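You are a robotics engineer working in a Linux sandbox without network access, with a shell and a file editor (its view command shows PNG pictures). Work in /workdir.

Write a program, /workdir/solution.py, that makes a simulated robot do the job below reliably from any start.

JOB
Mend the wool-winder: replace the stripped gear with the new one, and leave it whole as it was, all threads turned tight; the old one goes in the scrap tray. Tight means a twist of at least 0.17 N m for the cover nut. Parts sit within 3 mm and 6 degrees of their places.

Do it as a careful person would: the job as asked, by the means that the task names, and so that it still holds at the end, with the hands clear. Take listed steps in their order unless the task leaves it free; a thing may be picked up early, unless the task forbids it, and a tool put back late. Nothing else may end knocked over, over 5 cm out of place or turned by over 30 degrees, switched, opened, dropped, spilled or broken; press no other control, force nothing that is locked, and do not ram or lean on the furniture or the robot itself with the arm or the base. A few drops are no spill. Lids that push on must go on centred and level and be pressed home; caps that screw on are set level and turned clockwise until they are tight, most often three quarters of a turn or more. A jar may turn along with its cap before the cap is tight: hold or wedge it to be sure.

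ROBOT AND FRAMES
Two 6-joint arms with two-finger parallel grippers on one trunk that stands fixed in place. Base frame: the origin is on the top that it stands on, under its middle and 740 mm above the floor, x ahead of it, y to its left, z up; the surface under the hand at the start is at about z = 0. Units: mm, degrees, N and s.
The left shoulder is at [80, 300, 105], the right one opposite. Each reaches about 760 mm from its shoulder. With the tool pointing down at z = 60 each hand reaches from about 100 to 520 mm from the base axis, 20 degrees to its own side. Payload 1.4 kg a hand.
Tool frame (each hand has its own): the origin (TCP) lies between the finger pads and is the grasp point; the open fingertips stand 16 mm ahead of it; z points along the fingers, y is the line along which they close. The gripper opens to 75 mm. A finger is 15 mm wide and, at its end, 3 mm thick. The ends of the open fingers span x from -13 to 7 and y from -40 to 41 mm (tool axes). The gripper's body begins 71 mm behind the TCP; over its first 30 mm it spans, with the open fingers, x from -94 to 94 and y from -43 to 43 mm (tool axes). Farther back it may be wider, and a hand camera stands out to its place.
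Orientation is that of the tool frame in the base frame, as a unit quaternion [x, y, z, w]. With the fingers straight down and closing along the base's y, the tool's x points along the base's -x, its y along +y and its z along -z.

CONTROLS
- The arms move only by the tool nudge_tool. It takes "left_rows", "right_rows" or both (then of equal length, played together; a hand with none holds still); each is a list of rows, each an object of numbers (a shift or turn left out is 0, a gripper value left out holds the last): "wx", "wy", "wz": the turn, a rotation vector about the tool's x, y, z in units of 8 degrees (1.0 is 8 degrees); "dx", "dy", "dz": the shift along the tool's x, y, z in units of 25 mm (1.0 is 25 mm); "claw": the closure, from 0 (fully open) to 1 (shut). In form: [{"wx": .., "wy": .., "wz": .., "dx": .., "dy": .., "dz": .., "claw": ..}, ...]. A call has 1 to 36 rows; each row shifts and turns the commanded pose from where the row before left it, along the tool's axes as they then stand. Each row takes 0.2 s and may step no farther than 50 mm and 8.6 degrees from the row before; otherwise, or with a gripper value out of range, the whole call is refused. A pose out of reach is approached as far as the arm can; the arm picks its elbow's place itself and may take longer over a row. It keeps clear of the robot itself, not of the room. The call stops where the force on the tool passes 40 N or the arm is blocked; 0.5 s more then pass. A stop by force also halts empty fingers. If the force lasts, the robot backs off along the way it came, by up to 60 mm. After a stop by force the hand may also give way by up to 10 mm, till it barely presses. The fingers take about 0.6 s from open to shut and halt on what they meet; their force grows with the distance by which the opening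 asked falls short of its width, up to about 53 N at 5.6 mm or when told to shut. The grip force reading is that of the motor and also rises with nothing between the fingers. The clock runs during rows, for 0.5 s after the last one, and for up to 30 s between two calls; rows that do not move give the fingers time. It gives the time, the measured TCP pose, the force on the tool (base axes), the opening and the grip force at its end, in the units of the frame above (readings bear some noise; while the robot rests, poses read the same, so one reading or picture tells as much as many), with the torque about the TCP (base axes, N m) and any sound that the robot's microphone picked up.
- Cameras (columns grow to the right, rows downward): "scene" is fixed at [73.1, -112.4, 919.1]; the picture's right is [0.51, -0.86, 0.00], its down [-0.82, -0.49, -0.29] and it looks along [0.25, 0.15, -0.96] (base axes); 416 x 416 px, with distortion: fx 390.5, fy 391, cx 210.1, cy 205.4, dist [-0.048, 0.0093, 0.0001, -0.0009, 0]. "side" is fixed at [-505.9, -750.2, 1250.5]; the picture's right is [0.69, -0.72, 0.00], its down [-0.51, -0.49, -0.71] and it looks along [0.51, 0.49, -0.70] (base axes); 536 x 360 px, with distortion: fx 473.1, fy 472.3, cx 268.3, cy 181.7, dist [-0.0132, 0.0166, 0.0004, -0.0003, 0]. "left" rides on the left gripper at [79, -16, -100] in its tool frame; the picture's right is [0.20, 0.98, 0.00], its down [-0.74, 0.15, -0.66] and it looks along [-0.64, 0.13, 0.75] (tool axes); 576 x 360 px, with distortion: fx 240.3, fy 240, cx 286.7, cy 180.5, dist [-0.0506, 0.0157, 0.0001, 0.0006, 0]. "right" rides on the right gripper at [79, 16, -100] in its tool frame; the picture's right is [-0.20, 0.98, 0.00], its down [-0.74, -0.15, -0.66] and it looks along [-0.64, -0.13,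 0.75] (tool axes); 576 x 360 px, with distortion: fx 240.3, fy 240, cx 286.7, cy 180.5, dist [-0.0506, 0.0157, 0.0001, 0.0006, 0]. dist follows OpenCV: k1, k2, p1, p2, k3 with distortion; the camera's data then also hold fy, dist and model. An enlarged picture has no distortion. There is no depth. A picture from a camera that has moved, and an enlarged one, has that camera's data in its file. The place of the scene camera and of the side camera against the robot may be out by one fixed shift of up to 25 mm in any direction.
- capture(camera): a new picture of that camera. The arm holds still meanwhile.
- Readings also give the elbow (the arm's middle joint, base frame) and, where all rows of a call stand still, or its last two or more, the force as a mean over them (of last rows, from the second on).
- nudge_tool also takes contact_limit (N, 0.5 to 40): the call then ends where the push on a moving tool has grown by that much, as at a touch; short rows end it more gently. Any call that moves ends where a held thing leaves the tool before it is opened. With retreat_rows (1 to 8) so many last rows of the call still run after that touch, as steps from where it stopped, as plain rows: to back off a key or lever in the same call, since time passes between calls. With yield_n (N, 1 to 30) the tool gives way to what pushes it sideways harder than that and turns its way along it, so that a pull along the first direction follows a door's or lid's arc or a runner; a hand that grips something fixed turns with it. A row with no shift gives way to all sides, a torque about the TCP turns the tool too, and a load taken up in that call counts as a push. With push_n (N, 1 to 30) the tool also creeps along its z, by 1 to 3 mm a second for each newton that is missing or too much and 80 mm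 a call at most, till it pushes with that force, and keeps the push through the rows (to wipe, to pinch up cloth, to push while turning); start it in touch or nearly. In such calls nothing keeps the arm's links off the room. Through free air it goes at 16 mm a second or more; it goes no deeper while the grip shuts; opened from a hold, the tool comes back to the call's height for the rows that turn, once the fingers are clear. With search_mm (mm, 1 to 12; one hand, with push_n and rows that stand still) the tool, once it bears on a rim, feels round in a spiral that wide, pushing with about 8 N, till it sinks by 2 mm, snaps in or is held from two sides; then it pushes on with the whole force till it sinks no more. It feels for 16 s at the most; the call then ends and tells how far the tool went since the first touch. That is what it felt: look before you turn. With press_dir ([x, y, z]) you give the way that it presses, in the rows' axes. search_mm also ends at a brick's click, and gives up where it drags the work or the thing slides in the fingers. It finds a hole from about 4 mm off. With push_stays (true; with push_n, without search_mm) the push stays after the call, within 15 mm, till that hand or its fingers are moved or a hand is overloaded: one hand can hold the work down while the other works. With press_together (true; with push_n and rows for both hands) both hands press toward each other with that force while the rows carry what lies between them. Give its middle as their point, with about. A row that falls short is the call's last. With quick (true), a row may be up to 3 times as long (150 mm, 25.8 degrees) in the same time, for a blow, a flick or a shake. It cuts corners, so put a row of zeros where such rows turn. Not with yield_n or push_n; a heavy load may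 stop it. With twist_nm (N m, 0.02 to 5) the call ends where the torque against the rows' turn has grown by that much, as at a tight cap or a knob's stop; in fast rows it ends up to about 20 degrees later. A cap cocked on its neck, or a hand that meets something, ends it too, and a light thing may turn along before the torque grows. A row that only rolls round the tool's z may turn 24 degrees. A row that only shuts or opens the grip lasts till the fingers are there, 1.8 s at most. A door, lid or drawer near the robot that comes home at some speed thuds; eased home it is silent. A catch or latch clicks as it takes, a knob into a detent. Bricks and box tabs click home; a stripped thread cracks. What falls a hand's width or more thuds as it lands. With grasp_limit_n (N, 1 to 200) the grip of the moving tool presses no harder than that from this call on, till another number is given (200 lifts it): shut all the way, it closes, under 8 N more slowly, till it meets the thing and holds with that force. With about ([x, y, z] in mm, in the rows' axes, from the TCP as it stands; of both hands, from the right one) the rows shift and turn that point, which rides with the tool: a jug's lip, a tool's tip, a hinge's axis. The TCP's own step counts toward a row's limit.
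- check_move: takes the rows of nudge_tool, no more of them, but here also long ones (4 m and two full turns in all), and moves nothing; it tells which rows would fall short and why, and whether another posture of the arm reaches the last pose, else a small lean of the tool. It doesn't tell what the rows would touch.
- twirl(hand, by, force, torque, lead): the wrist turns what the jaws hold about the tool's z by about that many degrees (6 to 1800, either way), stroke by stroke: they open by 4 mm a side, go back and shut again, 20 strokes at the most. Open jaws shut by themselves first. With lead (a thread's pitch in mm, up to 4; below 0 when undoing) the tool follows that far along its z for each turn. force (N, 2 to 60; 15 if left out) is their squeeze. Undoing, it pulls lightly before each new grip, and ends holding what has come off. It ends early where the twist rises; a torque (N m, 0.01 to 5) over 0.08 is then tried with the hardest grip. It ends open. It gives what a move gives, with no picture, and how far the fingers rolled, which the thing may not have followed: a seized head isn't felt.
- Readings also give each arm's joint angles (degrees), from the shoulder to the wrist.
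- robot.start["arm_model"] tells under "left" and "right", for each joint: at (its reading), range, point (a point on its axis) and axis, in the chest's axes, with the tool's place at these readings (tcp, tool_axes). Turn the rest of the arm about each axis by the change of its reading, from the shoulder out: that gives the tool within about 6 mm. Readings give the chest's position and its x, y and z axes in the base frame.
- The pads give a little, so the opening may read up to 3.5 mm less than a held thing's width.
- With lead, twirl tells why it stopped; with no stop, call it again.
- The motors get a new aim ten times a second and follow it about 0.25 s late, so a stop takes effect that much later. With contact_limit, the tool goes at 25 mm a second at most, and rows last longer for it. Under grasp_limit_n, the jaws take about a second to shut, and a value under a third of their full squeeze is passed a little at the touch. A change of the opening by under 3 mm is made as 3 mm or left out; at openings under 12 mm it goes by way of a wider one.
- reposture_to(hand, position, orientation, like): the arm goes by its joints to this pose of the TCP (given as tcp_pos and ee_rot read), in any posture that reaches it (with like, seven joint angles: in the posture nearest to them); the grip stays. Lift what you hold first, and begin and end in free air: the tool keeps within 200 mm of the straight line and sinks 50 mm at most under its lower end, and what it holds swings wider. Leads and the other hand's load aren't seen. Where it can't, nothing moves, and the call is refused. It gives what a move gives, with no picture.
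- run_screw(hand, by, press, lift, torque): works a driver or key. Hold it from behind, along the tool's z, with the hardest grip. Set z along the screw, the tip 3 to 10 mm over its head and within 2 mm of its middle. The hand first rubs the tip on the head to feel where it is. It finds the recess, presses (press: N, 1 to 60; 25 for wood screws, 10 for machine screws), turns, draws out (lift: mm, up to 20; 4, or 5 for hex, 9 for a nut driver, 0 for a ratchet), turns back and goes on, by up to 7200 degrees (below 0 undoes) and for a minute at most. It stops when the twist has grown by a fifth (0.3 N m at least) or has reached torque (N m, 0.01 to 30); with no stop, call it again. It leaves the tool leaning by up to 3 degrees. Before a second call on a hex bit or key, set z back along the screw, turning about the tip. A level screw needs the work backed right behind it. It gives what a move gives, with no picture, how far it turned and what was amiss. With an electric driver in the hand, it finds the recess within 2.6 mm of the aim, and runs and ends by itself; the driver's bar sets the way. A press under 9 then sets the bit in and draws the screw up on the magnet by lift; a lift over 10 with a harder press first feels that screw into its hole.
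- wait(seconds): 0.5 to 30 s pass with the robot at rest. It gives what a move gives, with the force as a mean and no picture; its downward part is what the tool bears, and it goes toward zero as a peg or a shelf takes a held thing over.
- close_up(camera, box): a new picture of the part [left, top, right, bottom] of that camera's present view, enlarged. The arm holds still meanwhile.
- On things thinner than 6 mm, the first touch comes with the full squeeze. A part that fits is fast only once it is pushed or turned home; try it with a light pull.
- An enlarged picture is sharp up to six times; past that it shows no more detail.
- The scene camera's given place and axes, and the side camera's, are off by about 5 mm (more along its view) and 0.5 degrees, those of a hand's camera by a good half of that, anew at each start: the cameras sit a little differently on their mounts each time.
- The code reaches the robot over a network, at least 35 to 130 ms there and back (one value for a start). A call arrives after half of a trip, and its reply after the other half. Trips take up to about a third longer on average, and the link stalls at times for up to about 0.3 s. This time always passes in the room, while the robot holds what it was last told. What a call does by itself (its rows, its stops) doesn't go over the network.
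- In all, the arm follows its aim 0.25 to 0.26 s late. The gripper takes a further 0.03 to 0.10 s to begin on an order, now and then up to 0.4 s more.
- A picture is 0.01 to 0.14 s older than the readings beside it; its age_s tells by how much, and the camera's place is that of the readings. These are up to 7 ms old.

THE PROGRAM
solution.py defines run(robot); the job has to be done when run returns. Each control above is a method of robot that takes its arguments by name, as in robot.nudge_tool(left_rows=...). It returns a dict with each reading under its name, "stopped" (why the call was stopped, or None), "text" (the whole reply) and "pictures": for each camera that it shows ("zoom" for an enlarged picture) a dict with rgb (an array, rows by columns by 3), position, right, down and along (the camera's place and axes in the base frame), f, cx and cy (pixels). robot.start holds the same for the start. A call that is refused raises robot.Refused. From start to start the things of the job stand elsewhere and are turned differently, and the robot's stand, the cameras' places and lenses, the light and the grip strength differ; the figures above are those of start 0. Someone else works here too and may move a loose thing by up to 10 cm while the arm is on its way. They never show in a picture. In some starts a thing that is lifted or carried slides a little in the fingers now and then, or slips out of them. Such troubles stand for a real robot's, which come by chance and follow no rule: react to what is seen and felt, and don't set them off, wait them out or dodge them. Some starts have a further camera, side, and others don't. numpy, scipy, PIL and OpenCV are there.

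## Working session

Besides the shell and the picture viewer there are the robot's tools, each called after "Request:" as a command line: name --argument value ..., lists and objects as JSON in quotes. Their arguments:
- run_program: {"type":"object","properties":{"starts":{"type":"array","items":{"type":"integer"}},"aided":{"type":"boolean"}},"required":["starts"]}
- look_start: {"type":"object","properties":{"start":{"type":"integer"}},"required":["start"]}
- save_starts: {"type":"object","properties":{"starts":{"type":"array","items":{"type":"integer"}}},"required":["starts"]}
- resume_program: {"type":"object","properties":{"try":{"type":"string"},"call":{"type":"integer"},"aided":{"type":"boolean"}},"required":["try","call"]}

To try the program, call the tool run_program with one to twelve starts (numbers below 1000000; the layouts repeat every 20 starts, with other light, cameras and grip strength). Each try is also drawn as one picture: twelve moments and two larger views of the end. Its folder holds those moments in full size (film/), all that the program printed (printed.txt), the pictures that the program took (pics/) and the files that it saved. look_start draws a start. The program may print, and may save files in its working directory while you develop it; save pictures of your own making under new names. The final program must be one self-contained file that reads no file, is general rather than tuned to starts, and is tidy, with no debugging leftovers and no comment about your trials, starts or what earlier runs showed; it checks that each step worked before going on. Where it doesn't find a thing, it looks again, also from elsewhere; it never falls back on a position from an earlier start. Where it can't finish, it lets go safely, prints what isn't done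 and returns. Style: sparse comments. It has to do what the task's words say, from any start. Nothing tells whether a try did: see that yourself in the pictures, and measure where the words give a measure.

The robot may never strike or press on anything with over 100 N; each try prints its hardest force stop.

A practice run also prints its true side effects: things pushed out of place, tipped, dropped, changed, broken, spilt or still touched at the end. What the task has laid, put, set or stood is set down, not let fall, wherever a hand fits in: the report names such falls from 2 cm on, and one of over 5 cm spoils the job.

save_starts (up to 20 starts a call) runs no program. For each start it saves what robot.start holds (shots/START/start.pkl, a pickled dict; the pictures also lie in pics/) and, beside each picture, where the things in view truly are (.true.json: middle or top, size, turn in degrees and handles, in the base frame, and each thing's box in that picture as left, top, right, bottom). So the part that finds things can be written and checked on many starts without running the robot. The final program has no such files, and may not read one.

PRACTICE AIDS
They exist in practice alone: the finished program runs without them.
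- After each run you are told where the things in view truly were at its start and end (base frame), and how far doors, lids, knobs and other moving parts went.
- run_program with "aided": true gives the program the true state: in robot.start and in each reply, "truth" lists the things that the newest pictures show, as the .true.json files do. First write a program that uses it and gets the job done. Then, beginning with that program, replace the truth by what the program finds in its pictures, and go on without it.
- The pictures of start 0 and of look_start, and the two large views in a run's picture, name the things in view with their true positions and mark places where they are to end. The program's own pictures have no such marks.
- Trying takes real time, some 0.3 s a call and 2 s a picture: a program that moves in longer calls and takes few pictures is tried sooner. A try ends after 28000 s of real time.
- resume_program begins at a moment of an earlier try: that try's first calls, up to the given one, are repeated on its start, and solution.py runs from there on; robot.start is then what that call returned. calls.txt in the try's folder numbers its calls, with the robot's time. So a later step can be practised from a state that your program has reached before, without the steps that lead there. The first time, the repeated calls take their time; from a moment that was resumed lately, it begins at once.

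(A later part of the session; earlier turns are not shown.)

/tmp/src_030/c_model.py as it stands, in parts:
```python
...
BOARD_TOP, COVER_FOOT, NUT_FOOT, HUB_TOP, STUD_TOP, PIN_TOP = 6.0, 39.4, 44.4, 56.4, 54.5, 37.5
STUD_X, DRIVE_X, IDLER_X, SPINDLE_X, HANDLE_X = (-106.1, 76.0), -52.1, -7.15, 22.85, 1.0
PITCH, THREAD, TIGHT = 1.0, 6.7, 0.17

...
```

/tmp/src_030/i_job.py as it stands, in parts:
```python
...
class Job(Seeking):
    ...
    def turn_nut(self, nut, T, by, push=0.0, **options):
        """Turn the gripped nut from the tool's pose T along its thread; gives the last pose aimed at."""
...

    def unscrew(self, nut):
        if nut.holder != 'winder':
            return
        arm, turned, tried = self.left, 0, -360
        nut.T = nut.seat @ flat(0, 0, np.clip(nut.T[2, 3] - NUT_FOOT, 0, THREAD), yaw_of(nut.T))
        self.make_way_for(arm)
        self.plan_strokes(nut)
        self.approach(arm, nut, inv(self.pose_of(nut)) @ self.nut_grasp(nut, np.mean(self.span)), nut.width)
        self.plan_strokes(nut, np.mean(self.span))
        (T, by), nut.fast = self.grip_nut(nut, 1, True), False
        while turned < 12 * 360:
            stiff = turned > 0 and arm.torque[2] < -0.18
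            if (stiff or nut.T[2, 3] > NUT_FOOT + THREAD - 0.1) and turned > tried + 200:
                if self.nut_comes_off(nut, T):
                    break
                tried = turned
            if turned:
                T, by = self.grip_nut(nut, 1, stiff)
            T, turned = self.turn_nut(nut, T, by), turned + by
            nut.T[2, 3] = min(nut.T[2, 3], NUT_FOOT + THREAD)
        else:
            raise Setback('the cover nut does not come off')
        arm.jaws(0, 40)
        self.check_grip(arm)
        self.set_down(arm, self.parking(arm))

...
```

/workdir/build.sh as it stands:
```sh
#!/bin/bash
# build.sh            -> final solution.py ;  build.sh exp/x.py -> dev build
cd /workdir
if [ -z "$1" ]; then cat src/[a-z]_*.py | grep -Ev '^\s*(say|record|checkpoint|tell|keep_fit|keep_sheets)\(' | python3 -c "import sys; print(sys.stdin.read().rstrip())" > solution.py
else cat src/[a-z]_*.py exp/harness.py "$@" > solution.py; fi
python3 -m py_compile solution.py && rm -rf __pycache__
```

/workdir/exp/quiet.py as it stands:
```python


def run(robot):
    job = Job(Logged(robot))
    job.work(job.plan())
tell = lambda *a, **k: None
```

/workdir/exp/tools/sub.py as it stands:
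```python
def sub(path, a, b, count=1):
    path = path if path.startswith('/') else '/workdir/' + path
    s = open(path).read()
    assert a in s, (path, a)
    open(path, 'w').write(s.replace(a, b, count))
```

```bash
cd /workdir; cat > /tmp/ed1.py <<'EOF'
import sys; sys.path.insert(0,'/tmp')
from sub import sub
sub('src/c_model.py', "PITCH, THREAD, TIGHT = 1.0, 6.7, 0.17", "PITCH, THREAD, TIGHT = 1.1, 6.6, 0.17")
sub('src/i_job.py', """    def unscrew(self, nut):
        if nut.holder""", """    def unscrew(self, nut):
        \"\"\"The last stroke begins well within the thread, so that the fingers don't open on a loose nut.\"\"\"
        if nut.holder""")
sub('src/i_job.py', """            stiff = turned > 0 and arm.torque[2] < -0.18
            if (stiff or nut.T[2, 3] > NUT_FOOT + THREAD - 0.1) and turned > tried + 200:
""", """            stiff, to_go = turned > 0 and arm.torque[2] < -0.18, (NUT_FOOT + THREAD - nut.T[2, 3]) * 360 / PITCH
            if (stiff or to_go < -20) and turned > tried + 200:
""")
sub('src/i_job.py', """            T, turned = self.turn_nut(nut, T, by), turned + by
            nut.T[2, 3] = min(nut.T[2, 3], NUT_FOOT + THREAD)
""", """            if 10 < to_go - 25 < by < to_go + 25:
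                by = to_go - 25
            T, turned = self.turn_nut(nut, T, by), turned + by
            nut.T[2, 3] = min(nut.T[2, 3], NUT_FOOT + THREAD + 0.1)
""")
EOF
python3 /tmp/ed1.py; time bash /tmp/dry.sh "0 4" "1 9"
```

```text
0 calls 548 t 1032 cpu 25 cone(370,372) wheel(250,338) nut(393,276) nut(416,215) cover(270,98) gear(232,-22) gear(373,-235)
    high {'conec': 68, 'wheelh': 76, 'nutc': 86, 'coverc': 70, 'gears': 67, 'gearn': 68} foot 167
     take the cone off right clearance 1.3 at (374.4 44.8 35.4 yaw -1.6 tilt 40.0)(374.8 45.9 41.0 yaw -1.6 tilt 40.0)['base']
4 calls 520 t 1000 cpu 24 cone(202,34) wheel(230,263) nut(187,117) nut(404,89) cover(339,231) gear(241,-49) gear(161,-187)
    high {'conec': 68, 'wheelh': 76, 'nutc': 68, 'coverc': 70, 'gears': 67, 'gearn': 68} foot 132
     take the cone off right clearance 1.4 at (338.9 -37.8 35.4 yaw -5.9 tilt 40.0)(339.4 -36.8 41.0 yaw -5.9 tilt 40.0)['base']
1 calls 419 t 929 cpu 24 cone(230,354) wheel(327,413) nut(398,363) nut(213,55) cover(346,124) gear(356,4) gear(363,-159)
    high {'conec': 68, 'wheelh': 76, 'nutc': 110, 'coverc': 110, 'gears': 67, 'gearn': 68} foot 153
9 calls 488 t 987 cpu 26 cone(360,12) wheel(364,468) nut(253,388) nut(217,41) cover(368,228) gear(275,-9) gear(166,-118)
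    high {'conec': 107, 'wheelh': 76, 'nutc': 68, 'coverc': 70, 'gears': 107, 'gearn': 107} foot 191
     take the hand whee hands 7
     take the hand whee right clearance 1.5 at (278.5 128.6 77.4 yaw 163.0 tilt 40.0)(278.7 129.7 83.1 yaw 163.0 tilt 40.0)['cover nut']
real	0m51.316s
user	1m37.828s
sys	0m0.545s
```

```bash
cd /workdir; grep -n "SETBACK" runs/037_start*/dev.txt | cut -c1-140; n=$(grep -n "cover is not to be seen" runs/037_start82/dev.txt | head -1 | cut -d: -f1); sed -n "$((n-12)),$((n+30))p" runs/037_start82/dev.txt | cut -c1-220
```

```text
runs/037_start73/dev.txt:290:SETBACK the cover nut is not where it was 
runs/037_start82/dev.txt:231:SETBACK the cover is not where it was 
runs/037_start82/dev.txt:239:SETBACK the cover is not to be seen 
runs/037_start83/dev.txt:158:SETBACK the cover has slipped out 
runs/037_start83/dev.txt:251:SETBACK the cover nut is not where it was 
runs/037_start84/dev.txt:149:SETBACK the fingers have missed the cover nut 
runs/037_start84/dev.txt:169:SETBACK the hand does not get down to the cover nut 
runs/037_start86/dev.txt:72:SETBACK the hand wheel has slipped out 
runs/037_start89/dev.txt:215:SETBACK the new gear is not where it was 
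runs/037_start89/dev.txt:268:SETBACK the cover nut has slipped out 
runs/037_start89/dev.txt:297:SETBACK the cover nut has slipped out 
   spot cover 16 0.51 (386.4 97.2 6.0 yaw -103.2 tilt 0.0) was (392.0 97.2 6.9 yaw -99.7 tilt 0.2)
   sight 565 cover 0.84 702 [-0.27 -0.11 -0.74 -0.35 -0.04 -0.05] (392.0 97.5 6.1 yaw -99.7 tilt 0.5)
   wide 0.02 0.02
   sight 570 cover 0.02 710 [ 0.11 -1.76 -1.45 -0.14 -0.1  -1.86] (390.2 97.7 4.7 yaw -101.6 tilt 0.6)
SETBACK the cover is not where it was 
== checkpoint 570 setback t=875
   winder left 0.76 1237 [ 0.52 -0.57 -0.01 -0.06 -0.01 -0.06] play [0.36 0.28 0.01] (308.6 108.5 0.0 yaw -100.1 tilt 0.0)
===== lay_on cover n 579 t 886 03:29:04
   spot cover 16 0.20 (406.6 76.2 6.0 yaw -90.3 tilt 0.0) was (392.0 97.5 6.1 yaw -99.7 tilt 0.5)
   spot cover 130 0.25 (402.6 76.2 6.0 yaw -105.9 tilt 0.0) was (392.0 97.5 6.1 yaw -99.7 tilt 0.5)
   spot cover 16 0.17 (401.3 76.2 6.0 yaw -112.0 tilt 0.0) was (392.0 97.5 6.1 yaw -99.7 tilt 0.5)
   spot cover 130 0.29 (405.5 73.2 6.0 yaw -100.3 tilt 0.0) was (392.0 97.5 6.1 yaw -99.7 tilt 0.5)
SETBACK the cover is not to be seen 
== checkpoint 584 setback t=893
   winder left 0.74 1138 [ 0.54 -0.42  0.04  0.01 -0.06 -0.04] play [ 0.36  0.31 -0.03] (308.6 108.6 0.0 yaw -100.1 tilt 0.0)
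   candidates [('1.05', array([414.44,  73.62,   9.  ])), ('1.03', array([414.3 ,  75.59,   9.  ])), ('0.73', array([360.82,  90.21,  43.75])), ('0.68', array([358.28,  73.48,  41.18]))]
== checkpoint 603 sheets cover [414.44  73.62   9.  ] t=926
   shapes [('1.19', '(412.9 74.6 3.7 yaw -99.7 tilt 0.0)', '0'), ('1.20', '(411.7 73.7 5.3 yaw -99.7 tilt 2.0)', '2'), ('1.16', '(411.6 74.5 9.1 yaw -99.9 tilt 12.3)', '12'), ('1.12', '(410.2 75.1 9.2 yaw -101.1 tilt 12.
   edges [('1.71', '1.20', '2', 335), ('1.66', '1.16', '12', 332), ('1.62', '1.12', '12', 332)]
   sight 606 cover 0.81 571 [-1.49  0.43  0.26 -1.52 -0.12 -0.51] (412.4 75.1 5.6 yaw -100.3 tilt 0.5)
   fetch left pitch 0 (412.1 74.2 28.1 yaw -10.3 tilt 0.5) 9.5
   sight 611 cover 0.84 752 [ 0.74 -1.39  0.16 -0.68  0.28  0.09] (410.9 74.6 5.8 yaw -100.2 tilt 0.3)
   at grasp [-0.98 -1.08  0.17  0.21 -0.36  0.18] [ 3.  -0.6  4.2]
   sight 622 cover 0.81 679 [ 0.3   0.21  0.87  0.14 -0.37 -0.15] (411.9 74.3 23.4 yaw -100.3 tilt 0.2)
   sight 626 cover 0.80 679 [-0.26  0.15 -0.2  -0.   -0.03  0.13] (391.7 61.1 24.9 yaw -100.1 tilt 0.0)
      [628] stopped in row 12 (left hand): the force on the tool changed by as much as was asked; the commanded pose now l heard=None
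   lower [-0.02  0.64  0.58] [-0.23 -0.16 -0.01] [-1.4  1.1 -1.7] True
   sight 633 cover 0.84 743 [ 0.87 -0.19 -0.38 -0.4   0.25  0.16] (390.8 61.6 6.2 yaw -100.2 tilt 0.2)
===== lay_on cover n 633 t 958 03:30:18
   spot cover 16 0.50 (383.6 62.6 6.0 yaw -108.0 tilt 0.0) was (390.8 61.6 6.2 yaw -100.2 tilt 0.2)
   sight 639 cover 0.85 701 [ 0.73 -0.19 -0.41 -0.4   0.07 -0.12] (390.5 60.9 5.8 yaw -100.3 tilt 0.6)
   sight 644 cover 0.81 749 [-1.65  0.15  0.    0.31 -0.06  0.14] (390.9 62.5 5.8 yaw -100.1 tilt 0.3)
   at grasp [-0.24 -0.09  0.15 -0.05  0.13 -0.13] [-1.4  1.2 -0.3]
   sight 655 cover 0.81 675 [-0.25  0.03 -0.07  0.01 -0.07  0.06] (390.8 62.2 19.1 yaw -100.1 tilt 0.2)
   winder left 0.78 352 [-1.57  0.05 -0.02  0.01 -0.17  0.18] play [-0.19 -1.05  0.01] (308.5 108.6 0.0 yaw -100.0 tilt 0.0)
   sight 666 cover 0.75 677 [ 0.42  0.14 -0.09 -0.24  0.24  0.24] (310.6 121.5 68.1 yaw -99.8 tilt 0.2)
   offer 68.4 [ 1.98 -0.16 -0.29  0.06  0.15  0.24]
   winder left 0.79 372 [-0.05 -0.34 -0.19 -0.32 -0.21 -0.13] play [ 0.3  -0.05  0.04] (308.5 108.6 0.0 yaw -100.0 tilt 0.0)
   sight 678 cover 0.76 676 [ 0.09  0.01 -0.02  0.01  0.1   0.11] (311.6 123.8 59.1 yaw -99.9 tilt 0.3)
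   offer 58.9 [-0.41  0.42  0.22  0.26  0.18  0.14]
   winder left 0.78 352 [ 0.16 -0.67 -0.5  -0.38 -0.11 -0.17] play [0.56 0.05 0.21] (308.5 108.6 0.0 yaw -100.0 tilt 0.0)
   sight 690 cover 0.75 676 [-0.01  0.03 -0.    0.02 -0.    0.04] (310.8 123.1 58.9 yaw -100.3 tilt 0.2)
   offer 58.9 [ 0.42 -0.18 -0.05  0.09  0.17 -0.22]
```

```bash
cd /workdir; ./build.sh exp/quiet.py
```

```text
(no output)
```

Request:
run_program --starts '[200,201,202,203,204,205,206,207,208,209,210,211]'

```text
start 200: the program ran to its end; ended at 1597 s after 1113 calls; force stops 0; side effects: none; picture: runs/038_start200/film.png
truly, at the start (base frame, mm): winder base middle [337.0, 159.0, 52.0], turned -67.0 degrees; gear cover middle [331.0, 173.0, 48.0], turned -67.0 degrees; drive gear middle [317.0, 207.0, 38.0], turned -67.0 degrees; new gear middle [222.0, -159.0, 15.0], turned -103.0 degrees; cover nut middle [296.0, 257.0, 53.0], turned -67.0 degrees; cover nut middle [367.0, 89.0, 53.0], turned -67.0 degrees; hand wheel middle [317.0, 207.0, 65.0], turned -67.0 degrees; winding cone middle [346.0, 138.0, 84.0], turned -56.0 degrees; stripped gear middle [334.0, 166.0, 29.0], turned -60.0 degrees; scrap top [373.0, -235.0, 10.0], turned -91.0 degrees; scrap tray middle [373.0, -235.0, 17.0], turned -91.0 degrees; project board middle [317.0, 61.0, 3.0], turned -91.0 degrees; winder leaflet middle [579.0, 29.0, 133.0], turned -91.0 degrees
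truly, at the end (base frame, mm): winder base middle [337.0, 161.0, 52.0], turned -67.0 degrees; gear cover middle [331.0, 174.0, 48.0], turned -67.0 degrees; drive gear middle [317.0, 208.0, 38.0], turned -67.0 degrees; new gear middle [335.0, 167.0, 29.0], turned -104.0 degrees; cover nut middle [296.0, 258.0, 53.0], turned 128.0 degrees; cover nut middle [367.0, 91.0, 53.0], turned -43.0 degrees; hand wheel middle [317.0, 208.0, 65.0], turned -64.0 degrees; winding cone middle [346.0, 139.0, 84.0], turned -56.0 degrees; stripped gear middle [373.0, -236.0, 19.0], turned -46.0 degrees; scrap top [373.0, -235.0, 10.0], turned -91.0 degrees; scrap tray middle [373.0, -235.0, 17.0], turned -91.0 degrees
Setback: the new gear is not where it was

start 201: the program ran to its end; ended at 1355 s after 935 calls; force stops 0; side effects: none; picture: runs/038_start201/film.png
truly, at the start (base frame, mm): winder base middle [296.0, 213.0, 52.0], turned -125.0 degrees; gear cover middle [304.0, 225.0, 48.0], turned -125.0 degrees; drive gear middle [326.0, 256.0, 38.0], turned -125.0 degrees; new gear middle [249.0, -6.0, 15.0], turned 44.0 degrees; spindle gear middle [282.0, 194.0, 38.0], turned -114.0 degrees; cover nut middle [357.0, 300.0, 53.0], turned -125.0 degrees; cover nut middle [252.0, 151.0, 53.0], turned -125.0 degrees; hand wheel middle [326.0, 256.0, 65.0], turned -125.0 degrees; winding cone middle [282.0, 194.0, 84.0], turned -114.0 degrees; stripped gear middle [300.0, 219.0, 29.0], turned -118.0 degrees; scrap top [363.0, -159.0, 10.0], turned -91.0 degrees; scrap tray middle [363.0, -159.0, 17.0], turned -91.0 degrees; project board middle [310.0, 137.0, 3.0], turned -91.0 degrees; winder leaflet middle [580.0, 126.0, 133.0], turned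 -90.0 degrees; project board middle [520.0, 130.0, -207.0], turned -90.0 degrees
truly, at the end (base frame, mm): winder base middle [298.0, 215.0, 52.0], turned -126.0 degrees; gear cover middle [308.0, 228.0, 48.0], turned -126.0 degrees; drive gear middle [329.0, 258.0, 38.0], turned -126.0 degrees; new gear middle [302.0, 221.0, 29.0], turned 167.0 degrees; spindle gear middle [284.0, 197.0, 38.0], turned -114.0 degrees; cover nut middle [360.0, 301.0, 53.0], turned 66.0 degrees; cover nut middle [254.0, 154.0, 53.0], turned -136.0 degrees; hand wheel middle [329.0, 258.0, 65.0], turned -124.0 degrees; winding cone middle [284.0, 197.0, 84.0], turned -115.0 degrees; stripped gear middle [362.0, -160.0, 19.0], turned 133.0 degrees; scrap top [363.0, -159.0, 10.0], turned -91.0 degrees; project board middle [310.0, 138.0, 3.0], turned -91.0 degrees; scrap tray middle [363.0, -159.0, 17.0], turned -91.0 degrees

start 202: the program ran to its end; ended at 1532 s after 1010 calls; force stops 0; side effects: none; picture: runs/038_start202/film.png
truly, at the start (base frame, mm): winder base middle [298.0, 108.0, 52.0], turned -100.0 degrees; gear cover middle [301.0, 122.0, 48.0], turned -100.0 degrees; drive gear middle [307.0, 159.0, 38.0], turned -100.0 degrees; new gear middle [248.0, -284.0, 15.0], turned 46.0 degrees; cover nut middle [317.0, 212.0, 53.0], turned -100.0 degrees; cover nut middle [285.0, 33.0, 53.0], turned -100.0 degrees; hand wheel middle [307.0, 159.0, 65.0], turned -100.0 degrees; winding cone middle [294.0, 85.0, 84.0], turned -89.0 degrees; stripped gear middle [299.0, 115.0, 29.0], turned -93.0 degrees; scrap top [196.0, -122.0, 10.0], turned 112.0 degrees; winder leaflet middle [583.0, -78.0, 133.0], turned -89.0 degrees; scrap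 tray middle [196.0, -122.0, 17.0], turned 112.0 degrees; project board middle [317.0, -46.0, 3.0], turned -91.0 degrees
truly, at the end (base frame, mm): winder base middle [300.0, 108.0, 52.0], turned -100.0 degrees; gear cover middle [303.0, 122.0, 48.0], turned -100.0 degrees; drive gear middle [310.0, 158.0, 38.0], turned -100.0 degrees; new gear middle [302.0, 114.0, 29.0], turned 102.0 degrees; cover nut middle [319.0, 212.0, 53.0], turned 90.0 degrees; cover nut middle [287.0, 33.0, 53.0], turned -18.0 degrees; hand wheel middle [310.0, 158.0, 65.0], turned -97.0 degrees; winding cone middle [296.0, 85.0, 84.0], turned -89.0 degrees; stripped gear middle [197.0, -122.0, 19.0], turned 120.0 degrees; scrap top [196.0, -122.0, 10.0], turned 112.0 degrees; scrap tray middle [196.0, -122.0, 17.0], turned 112.0 degrees

start 203: the program ran to its end; ended at 1473 s after 1059 calls; force stops 0; side effects: none; picture: runs/038_start203/film.png
truly, at the start (base frame, mm): winder base middle [302.0, 102.0, 52.0], turned -87.0 degrees; gear cover middle [302.0, 117.0, 48.0], turned -87.0 degrees; drive gear middle [300.0, 153.0, 38.0], turned -87.0 degrees; new gear middle [227.0, -291.0, 15.0], turned -127.0 degrees; cover nut middle [297.0, 207.0, 53.0], turned -87.0 degrees; cover nut middle [306.0, 26.0, 53.0], turned -87.0 degrees; hand wheel middle [300.0, 153.0, 65.0], turned -87.0 degrees; winding cone middle [303.0, 79.0, 84.0], turned -76.0 degrees; stripped gear middle [302.0, 109.0, 29.0], turned -80.0 degrees; scrap top [237.0, -188.0, 10.0], turned 21.0 degrees; scrap tray middle [237.0, -188.0, 17.0], turned 21.0 degrees; winder leaflet middle [586.0, 65.0, 133.0], turned -90.0 degrees; project board middle [303.0, -25.0, 3.0],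 turned -92.0 degrees
truly, at the end (base frame, mm): winder base middle [300.0, 102.0, 52.0], turned -88.0 degrees; gear cover middle [299.0, 118.0, 48.0], turned -88.0 degrees; drive gear middle [298.0, 155.0, 38.0], turned -88.0 degrees; new gear middle [299.0, 109.0, 29.0], turned -21.0 degrees; cover nut middle [296.0, 208.0, 53.0], turned 98.0 degrees; cover nut middle [302.0, 26.0, 53.0], turned -92.0 degrees; hand wheel middle [298.0, 155.0, 65.0], turned -85.0 degrees; winding cone middle [300.0, 80.0, 84.0], turned -77.0 degrees; stripped gear middle [241.0, -188.0, 19.0], turned 105.0 degrees; scrap top [237.0, -188.0, 10.0], turned 21.0 degrees; scrap tray middle [237.0, -188.0, 17.0], turned 21.0 degrees

start 204: the program ran to its end; ended at 1564 s after 1090 calls; force stops 0; side effects: none; picture: runs/038_start204/film.png
truly, at the start (base frame, mm): winder base middle [304.0, 77.0, 52.0], turned -68.0 degrees; gear cover middle [299.0, 90.0, 48.0], turned -68.0 degrees; drive gear middle [285.0, 125.0, 38.0], turned -68.0 degrees; new gear middle [259.0, -200.0, 15.0], turned 26.0 degrees; spindle gear middle [313.0, 55.0, 38.0], turned -57.0 degrees; cover nut middle [265.0, 175.0, 53.0], turned -68.0 degrees; cover nut middle [333.0, 6.0, 53.0], turned -68.0 degrees; hand wheel middle [285.0, 125.0, 65.0], turned -68.0 degrees; winding cone middle [313.0, 55.0, 84.0], turned -57.0 degrees; stripped gear middle [302.0, 83.0, 29.0], turned -61.0 degrees; scrap top [162.0, -187.0, 10.0], turned 79.0 degrees; scrap tray middle [161.0, -187.0, 17.0], turned 79.0 degrees; project board middle [297.0, 61.0, 3.0], turned -88.0 degrees; winder leaflet middle [579.0, 48.0, 133.0], turned -91.0 degrees
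truly, at the end (base frame, mm): winder base middle [303.0, 75.0, 52.0], turned -69.0 degrees; gear cover middle [296.0, 90.0, 48.0], turned -68.0 degrees; drive gear middle [283.0, 123.0, 38.0], turned -69.0 degrees; new gear middle [300.0, 81.0, 29.0], turned 45.0 degrees; spindle gear middle [311.0, 54.0, 38.0], turned -58.0 degrees; cover nut middle [264.0, 174.0, 53.0], turned 143.0 degrees; cover nut middle [330.0, 4.0, 53.0], turned -61.0 degrees; hand wheel middle [283.0, 123.0, 65.0], turned -65.0 degrees; winding cone middle [311.0, 54.0, 84.0], turned -58.0 degrees; stripped gear middle [160.0, -186.0, 18.0], turned -77.0 degrees; scrap top [162.0, -187.0, 10.0], turned 79.0 degrees; scrap tray middle [161.0, -187.0, 17.0], turned 79.0 degrees

start 205: the program ran to its end; ended at 1503 s after 1011 calls; force stops 0; side effects: none; picture: runs/038_start205/film.png
truly, at the start (base frame, mm): winder base middle [249.0, 110.0, 52.0], turned -73.0 degrees; gear cover middle [245.0, 125.0, 48.0], turned -73.0 degrees; drive gear middle [234.0, 160.0, 38.0], turned -73.0 degrees; new gear middle [202.0, -89.0, 15.0], turned 99.0 degrees; spindle gear middle [256.0, 88.0, 38.0], turned -62.0 degrees; cover nut middle [218.0, 212.0, 53.0], turned -73.0 degrees; cover nut middle [271.0, 38.0, 53.0], turned -73.0 degrees; hand wheel middle [234.0, 160.0, 65.0], turned -73.0 degrees; winding cone middle [256.0, 88.0, 84.0], turned -62.0 degrees; stripped gear middle [247.0, 117.0, 29.0], turned -66.0 degrees; scrap top [330.0, -229.0, 10.0], turned -90.0 degrees; scrap tray middle [330.0, -229.0, 17.0], turned -90.0 degrees; winder leaflet middle [534.0, 131.0, 133.0], turned -90.0 degrees; project board middle [270.0, 66.0, 3.0], turned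 -90.0 degrees
truly, at the end (base frame, mm): winder base middle [248.0, 111.0, 52.0], turned -73.0 degrees; gear cover middle [243.0, 126.0, 48.0], turned -73.0 degrees; drive gear middle [233.0, 161.0, 38.0], turned -73.0 degrees; new gear middle [246.0, 118.0, 29.0], turned 84.0 degrees; spindle gear middle [255.0, 90.0, 38.0], turned -62.0 degrees; cover nut middle [217.0, 213.0, 53.0], turned 140.0 degrees; cover nut middle [270.0, 39.0, 53.0], turned -46.0 degrees; hand wheel middle [233.0, 161.0, 65.0], turned -70.0 degrees; winding cone middle [255.0, 90.0, 84.0], turned -62.0 degrees; stripped gear middle [333.0, -230.0, 19.0], turned -119.0 degrees; scrap top [330.0, -229.0, 10.0], turned -90.0 degrees; scrap tray middle [330.0, -229.0, 17.0], turned -90.0 degrees

start 206: the program ran to its end; ended at 1550 s after 1075 calls; force stops 0; side effects: none; picture: runs/038_start206/film.png
truly, at the start (base frame, mm): winder base middle [309.0, 81.0, 52.0], turned -54.0 degrees; gear cover middle [301.0, 93.0, 48.0], turned -54.0 degrees; drive gear middle [279.0, 123.0, 38.0], turned -54.0 degrees; new gear middle [242.0, -216.0, 15.0], turned 160.0 degrees; spindle gear middle [323.0, 63.0, 38.0], turned -43.0 degrees; cover nut middle [247.0, 167.0, 53.0], turned -54.0 degrees; cover nut middle [354.0, 20.0, 53.0], turned -54.0 degrees; hand wheel middle [279.0, 123.0, 65.0], turned -54.0 degrees; winding cone middle [323.0, 63.0, 84.0], turned -43.0 degrees; stripped gear middle [305.0, 87.0, 29.0], turned -47.0 degrees; scrap top [377.0, -281.0, 10.0], turned -90.0 degrees; scrap tray middle [377.0, -281.0, 17.0], turned -90.0 degrees; winder leaflet middle [579.0, 66.0, 133.0], turned -90.0 degrees; project board middle [319.0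, 14.0, 3.0], turned -90.0 degrees
truly, at the end (base frame, mm): winder base middle [310.0, 82.0, 52.0], turned -55.0 degrees; gear cover middle [301.0, 94.0, 48.0], turned -55.0 degrees; drive gear middle [279.0, 125.0, 38.0], turned -55.0 degrees; new gear middle [305.0, 87.0, 29.0], turned -123.0 degrees; spindle gear middle [323.0, 63.0, 38.0], turned -47.0 degrees; cover nut middle [248.0, 168.0, 53.0], turned -139.0 degrees; cover nut middle [354.0, 20.0, 53.0], turned -7.0 degrees; hand wheel middle [279.0, 125.0, 65.0], turned -52.0 degrees; winding cone middle [323.0, 63.0, 84.0], turned -43.0 degrees; stripped gear middle [379.0, -284.0, 19.0], turned -44.0 degrees; scrap top [377.0, -281.0, 10.0], turned -90.0 degrees; scrap tray middle [377.0, -281.0, 17.0], turned -90.0 degrees
Setback: the new gear is not where it was
Setback: the new gear has slipped out

start 207: the program ran to its end; ended at 1457 s after 1063 calls; force stops 0; side effects: none; picture: runs/038_start207/film.png
truly, at the start (base frame, mm): winder base middle [228.0, 22.0, 52.0], turned -87.0 degrees; gear cover middle [228.0, 37.0, 48.0], turned -87.0 degrees; drive gear middle [226.0, 74.0, 38.0], turned -87.0 degrees; new gear middle [176.0, -272.0, 15.0], turned -119.0 degrees; cover nut middle [224.0, 128.0, 53.0], turned -87.0 degrees; cover nut middle [232.0, -54.0, 53.0], turned -87.0 degrees; hand wheel middle [226.0, 74.0, 65.0], turned -87.0 degrees; winding cone middle [229.0, -1.0, 84.0], turned -76.0 degrees; stripped gear middle [228.0, 29.0, 29.0], turned -80.0 degrees; scrap top [204.0, -367.0, 10.0], turned 92.0 degrees; winder leaflet middle [579.0, -178.0, 133.0], turned -89.0 degrees; scrap tray middle [204.0, -367.0, 17.0], turned 92.0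 degrees; project board middle [300.0, -122.0, 3.0], turned -86.0 degrees
truly, at the end (base frame, mm): winder base middle [229.0, 21.0, 52.0], turned -88.0 degrees; gear cover middle [228.0, 37.0, 48.0], turned -88.0 degrees; drive gear middle [227.0, 73.0, 38.0], turned -88.0 degrees; new gear middle [229.0, 28.0, 29.0], turned -81.0 degrees; cover nut middle [225.0, 127.0, 53.0], turned 105.0 degrees; cover nut middle [232.0, -55.0, 53.0], turned -60.0 degrees; hand wheel middle [227.0, 73.0, 65.0], turned -86.0 degrees; winding cone middle [230.0, -2.0, 84.0], turned -78.0 degrees; stripped gear middle [205.0, -370.0, 19.0], turned -137.0 degrees; scrap top [204.0, -367.0, 10.0], turned 92.0 degrees; scrap tray middle [204.0, -367.0, 17.0], turned 92.0 degrees; project board middle [300.0, -122.0, 3.0], turned -86.0 degrees

start 208: the program ran to its end; ended at 1567 s after 1072 calls; force stops 0; side effects: none; picture: runs/038_start208/film.png
truly, at the start (base frame, mm): winder base middle [314.0, 106.0, 52.0], turned -75.0 degrees; gear cover middle [310.0, 120.0, 48.0], turned -75.0 degrees; drive gear middle [300.0, 156.0, 38.0], turned -75.0 degrees; new gear middle [203.0, -116.0, 15.0], turned 76.0 degrees; cover nut middle [286.0, 208.0, 53.0], turned -75.0 degrees; cover nut middle [334.0, 32.0, 53.0], turned -75.0 degrees; hand wheel middle [300.0, 156.0, 65.0], turned -75.0 degrees; winding cone middle [320.0, 83.0, 84.0], turned -63.0 degrees; stripped gear middle [312.0, 112.0, 29.0], turned -67.0 degrees; scrap top [371.0, -249.0, 10.0], turned -89.0 degrees; scrap tray middle [371.0, -249.0, 17.0], turned -89.0 degrees; project board middle [308.0, 46.0, 3.0], turned -89.0 degrees; winder leaflet middle [581.0, 39.0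, 133.0], turned -91.0 degrees
truly, at the end (base frame, mm): winder base middle [312.0, 106.0, 52.0], turned -76.0 degrees; gear cover middle [308.0, 121.0, 48.0], turned -76.0 degrees; drive gear middle [299.0, 157.0, 38.0], turned -76.0 degrees; new gear middle [310.0, 113.0, 29.0], turned 157.0 degrees; cover nut middle [286.0, 209.0, 53.0], turned 163.0 degrees; cover nut middle [331.0, 32.0, 53.0], turned 126.0 degrees; hand wheel middle [299.0, 157.0, 65.0], turned -73.0 degrees; winding cone middle [318.0, 84.0, 84.0], turned -64.0 degrees; stripped gear middle [372.0, -250.0, 19.0], turned -103.0 degrees; scrap top [371.0, -249.0, 10.0], turned -89.0 degrees; scrap tray middle [371.0, -249.0, 17.0], turned -89.0 degrees

start 209: the program ran to its end; ended at 1502 s after 1001 calls; force stops 0; side effects: none; picture: runs/038_start209/film.png
truly, at the start (base frame, mm): winder base middle [281.0, 212.0, 52.0], turned -89.0 degrees; gear cover middle [281.0, 227.0, 48.0], turned -89.0 degrees; drive gear middle [280.0, 264.0, 38.0], turned -89.0 degrees; new gear middle [264.0, -209.0, 15.0], turned -101.0 degrees; cover nut middle [279.0, 318.0, 53.0], turned -89.0 degrees; cover nut middle [282.0, 136.0, 53.0], turned -89.0 degrees; hand wheel middle [280.0, 264.0, 65.0], turned -89.0 degrees; winding cone middle [281.0, 189.0, 84.0], turned -78.0 degrees; stripped gear middle [281.0, 219.0, 29.0], turned -81.0 degrees; scrap top [166.0, -118.0, 10.0], turned -113.0 degrees; winder leaflet middle [580.0, 130.0, 133.0], turned -90.0 degrees; project board middle [313.0, 38.0, 3.0], turned -92.0 degrees; scrap tray middle [166.0, -118.0, 17.0], turned -113.0 degrees
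truly, at the end (base frame, mm): winder base middle [278.0, 213.0, 52.0], turned -90.0 degrees; gear cover middle [278.0, 229.0, 48.0], turned -90.0 degrees; drive gear middle [278.0, 266.0, 38.0], turned -90.0 degrees; new gear middle [279.0, 220.0, 29.0], turned 142.0 degrees; cover nut middle [279.0, 319.0, 53.0], turned 102.0 degrees; cover nut middle [278.0, 137.0, 53.0], turned -121.0 degrees; hand wheel middle [278.0, 266.0, 65.0], turned -92.0 degrees; winding cone middle [278.0, 191.0, 84.0], turned -79.0 degrees; stripped gear middle [165.0, -117.0, 18.0], turned 120.0 degrees; scrap top [166.0, -118.0, 10.0], turned -113.0 degrees; scrap tray middle [166.0, -118.0, 17.0], turned -113.0 degrees

start 210: the program ran to its end; ended at 1471 s after 1009 calls; force stops 0; side effects: none; picture: runs/038_start210/film.png
truly, at the start (base frame, mm): winder base middle [305.0, 126.0, 52.0], turned -58.0 degrees; gear cover middle [297.0, 138.0, 48.0], turned -58.0 degrees; drive gear middle [277.0, 170.0, 38.0], turned -58.0 degrees; new gear middle [233.0, -146.0, 15.0], turned -19.0 degrees; cover nut middle [249.0, 216.0, 53.0], turned -58.0 degrees; cover nut middle [344.0, 61.0, 53.0], turned -58.0 degrees; hand wheel middle [277.0, 170.0, 65.0], turned -58.0 degrees; winding cone middle [317.0, 106.0, 84.0], turned -47.0 degrees; scrap top [354.0, -224.0, 10.0], turned -92.0 degrees; scrap tray middle [354.0, -224.0, 17.0], turned -92.0 degrees; project board middle [303.0, 72.0, 3.0], turned -92.0 degrees; winder leaflet middle [580.0, -51.0, 133.0], turned -90.0 degrees
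truly, at the end (base frame, mm): winder base middle [305.0, 127.0, 52.0], turned -59.0 degrees; gear cover middle [297.0, 141.0, 48.0], turned -59.0 degrees; drive gear middle [278.0, 172.0, 38.0], turned -59.0 degrees; new gear middle [301.0, 133.0, 29.0], turned -36.0 degrees; cover nut middle [251.0, 219.0, 53.0], turned 142.0 degrees; cover nut middle [344.0, 62.0, 53.0], turned -34.0 degrees; hand wheel middle [278.0, 172.0, 65.0], turned -56.0 degrees; winding cone middle [316.0, 108.0, 84.0], turned -48.0 degrees; stripped gear middle [359.0, -226.0, 19.0], turned -88.0 degrees; scrap top [354.0, -224.0, 10.0], turned -92.0 degrees; scrap tray middle [354.0, -224.0, 17.0], turned -92.0 degrees

start 211: the program ran to its end; ended at 1444 s after 989 calls; force stops 0; side effects: none; picture: runs/038_start211/film.png
truly, at the start (base frame, mm): winder base middle [290.0, 166.0, 52.0], turned -124.0 degrees; gear cover middle [298.0, 178.0, 48.0], turned -124.0 degrees; drive gear middle [319.0, 209.0, 38.0], turned -124.0 degrees; new gear middle [211.0, -205.0, 15.0], turned -8.0 degrees; cover nut middle [350.0, 254.0, 53.0], turned -124.0 degrees; cover nut middle [247.0, 103.0, 53.0], turned -124.0 degrees; hand wheel middle [319.0, 209.0, 65.0], turned -124.0 degrees; winding cone middle [277.0, 147.0, 84.0], turned -113.0 degrees; stripped gear middle [294.0, 172.0, 29.0], turned -117.0 degrees; scrap top [324.0, -255.0, 10.0], turned -153.0 degrees; scrap tray middle [324.0, -255.0, 17.0], turned -153.0 degrees; project board middle [305.0, -29.0, 3.0], turned -89.0 degrees; winder leaflet middle [574.0, -26.0, 133.0], turned -90.0 degrees
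truly, at the end (base frame, mm): winder base middle [292.0, 168.0, 52.0], turned -125.0 degrees; gear cover middle [301.0, 181.0, 48.0], turned -125.0 degrees; drive gear middle [322.0, 211.0, 38.0], turned -125.0 degrees; new gear middle [296.0, 174.0, 29.0], turned 137.0 degrees; cover nut middle [353.0, 255.0, 53.0], turned -4.0 degrees; cover nut middle [248.0, 106.0, 53.0], turned -127.0 degrees; hand wheel middle [322.0, 211.0, 65.0], turned -123.0 degrees; winding cone middle [279.0, 150.0, 84.0], turned -114.0 degrees; stripped gear middle [323.0, -256.0, 19.0], turned 73.0 degrees; scrap top [324.0, -255.0, 10.0], turned -153.0 degrees; scrap tray middle [324.0, -255.0, 17.0], turned -153.0 degrees
```

```bash
cd /workdir; cp -r src /tmp/src_038; for d in runs/038_start*; do echo -n "$d: "; awk '/turned/{c=$6} /lifted/{printf "%s/%.1f ", c, $2}' $d/dev.txt; echo; done; grep -h "heard=[^N]" runs/038_start*/dev.txt | sed 's/.*heard=//' | sort | uniq -c
```

```text
runs/038_start200: 7.25/0.4 6.72/0.3 
runs/038_start201: 7.26/0.2 6.78/1.0 
runs/038_start202: 7.26/0.6 6.68/-0.1 
runs/038_start203: 7.25/0.4 6.68/0.0 
runs/038_start204: 7.25/-0.1 6.68/0.1 
runs/038_start205: 7.25/0.2 6.74/0.3 
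runs/038_start206: 7.26/0.7 6.78/0.0 
runs/038_start207: 7.25/-0.0 6.74/0.2 
runs/038_start208: 7.25/0.3 6.71/0.7 
runs/038_start209: 7.25/0.1 6.68/0.3 
runs/038_start210: 7.26/0.0 6.74/0.0 
runs/038_start211: 7.25/0.2 6.81/0.4 
     24 pop
     24 snap
```

View /workdir/runs/038_start206/film.png

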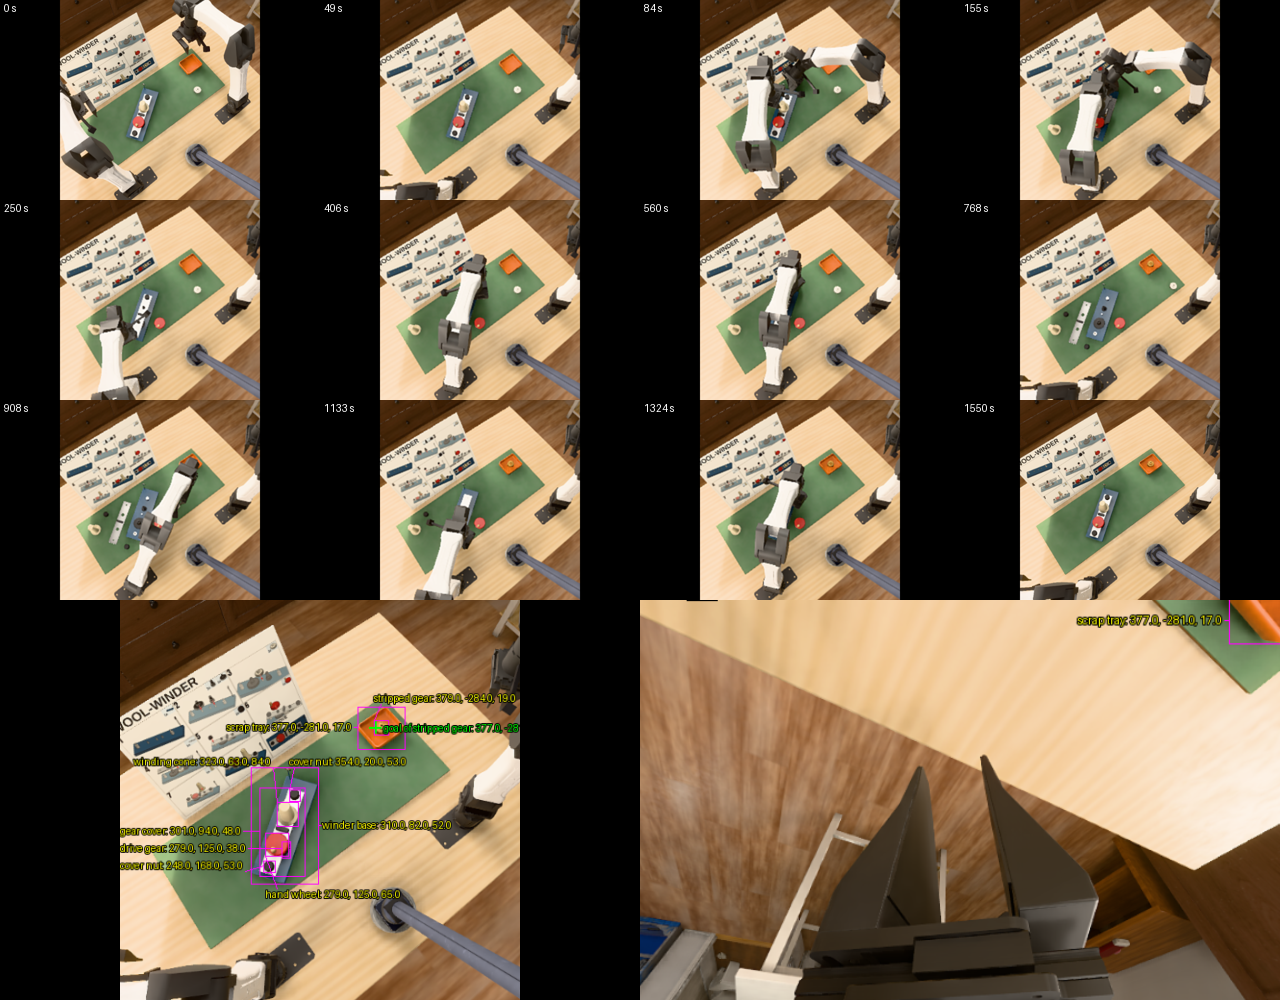

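```bash
cd /workdir; ./build.sh; cp solution.py /tmp/final_039.py; python3 /tmp/lint.py solution.py; awk 'length>120' solution.py | wc -l; wc -l solution.py; diff /tmp/final_030.py solution.py; grep -n "open(\|pickle\|truth\|say(\|import \|print(" solution.py; grep -n "#" solution.py | cut -c1-150
```

```text
unused var edges step
unused var best score
unused attr set()
undefined set()
0
2110 solution.py
244c244
< PITCH, THREAD, TIGHT = 1.0, 6.7, 0.17
---
> PITCH, THREAD, TIGHT = 1.1, 6.6, 0.17
1989a1990
>         """The last stroke begins well within the thread, so that the fingers don't open on a loose nut."""
2000,2001c2001,2002
<             stiff = turned > 0 and arm.torque[2] < -0.18
<             if (stiff or nut.T[2, 3] > NUT_FOOT + THREAD - 0.1) and turned > tried + 200:
---
>             stiff, to_go = turned > 0 and arm.torque[2] < -0.18, (NUT_FOOT + THREAD - nut.T[2, 3]) * 360 / PITCH
>             if (stiff or to_go < -20) and turned > tried + 200:
2006a2008,2009
>             if 10 < to_go - 25 < by < to_go + 25:
>                 by = to_go - 25
2008c2011
<             nut.T[2, 3] = min(nut.T[2, 3], NUT_FOOT + THREAD)
---
>             nut.T[2, 3] = min(nut.T[2, 3], NUT_FOOT + THREAD + 0.1)
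1:from functools import lru_cache
2:from itertools import product
4:import cv2
5:import numpy as np
6:from scipy.spatial import ConvexHull
7:from scipy.spatial.transform import Rotation
2081:                print('Setback:', trouble)
2102:            print('Not done:', '; '.join(step[0] for step in steps))
13:# ---------------------------------------------------------------- frames
75:# ---------------------------------------------------------------- solids
76:# edges() gives rows of: point, tangent, outward normal, 1 on the outline (0.5 if vague), edge number.
238:# ---------------------------------------------------------------- the things
239:# The winder's frame has x along the base toward the yarn guide and z up from the table.
240:# A part's own frame has its origin under its axis, at its foot.
302:# ---------------------------------------------------------------- pictures
602:# ---------------------------------------------------------------- arms
943:# ---------------------------------------------------------------- the bench
1157:# ---------------------------------------------------------------- handling
1480:# ---------------------------------------------------------------- seeking and recovering
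1724:# ---------------------------------------------------------------- the job
```

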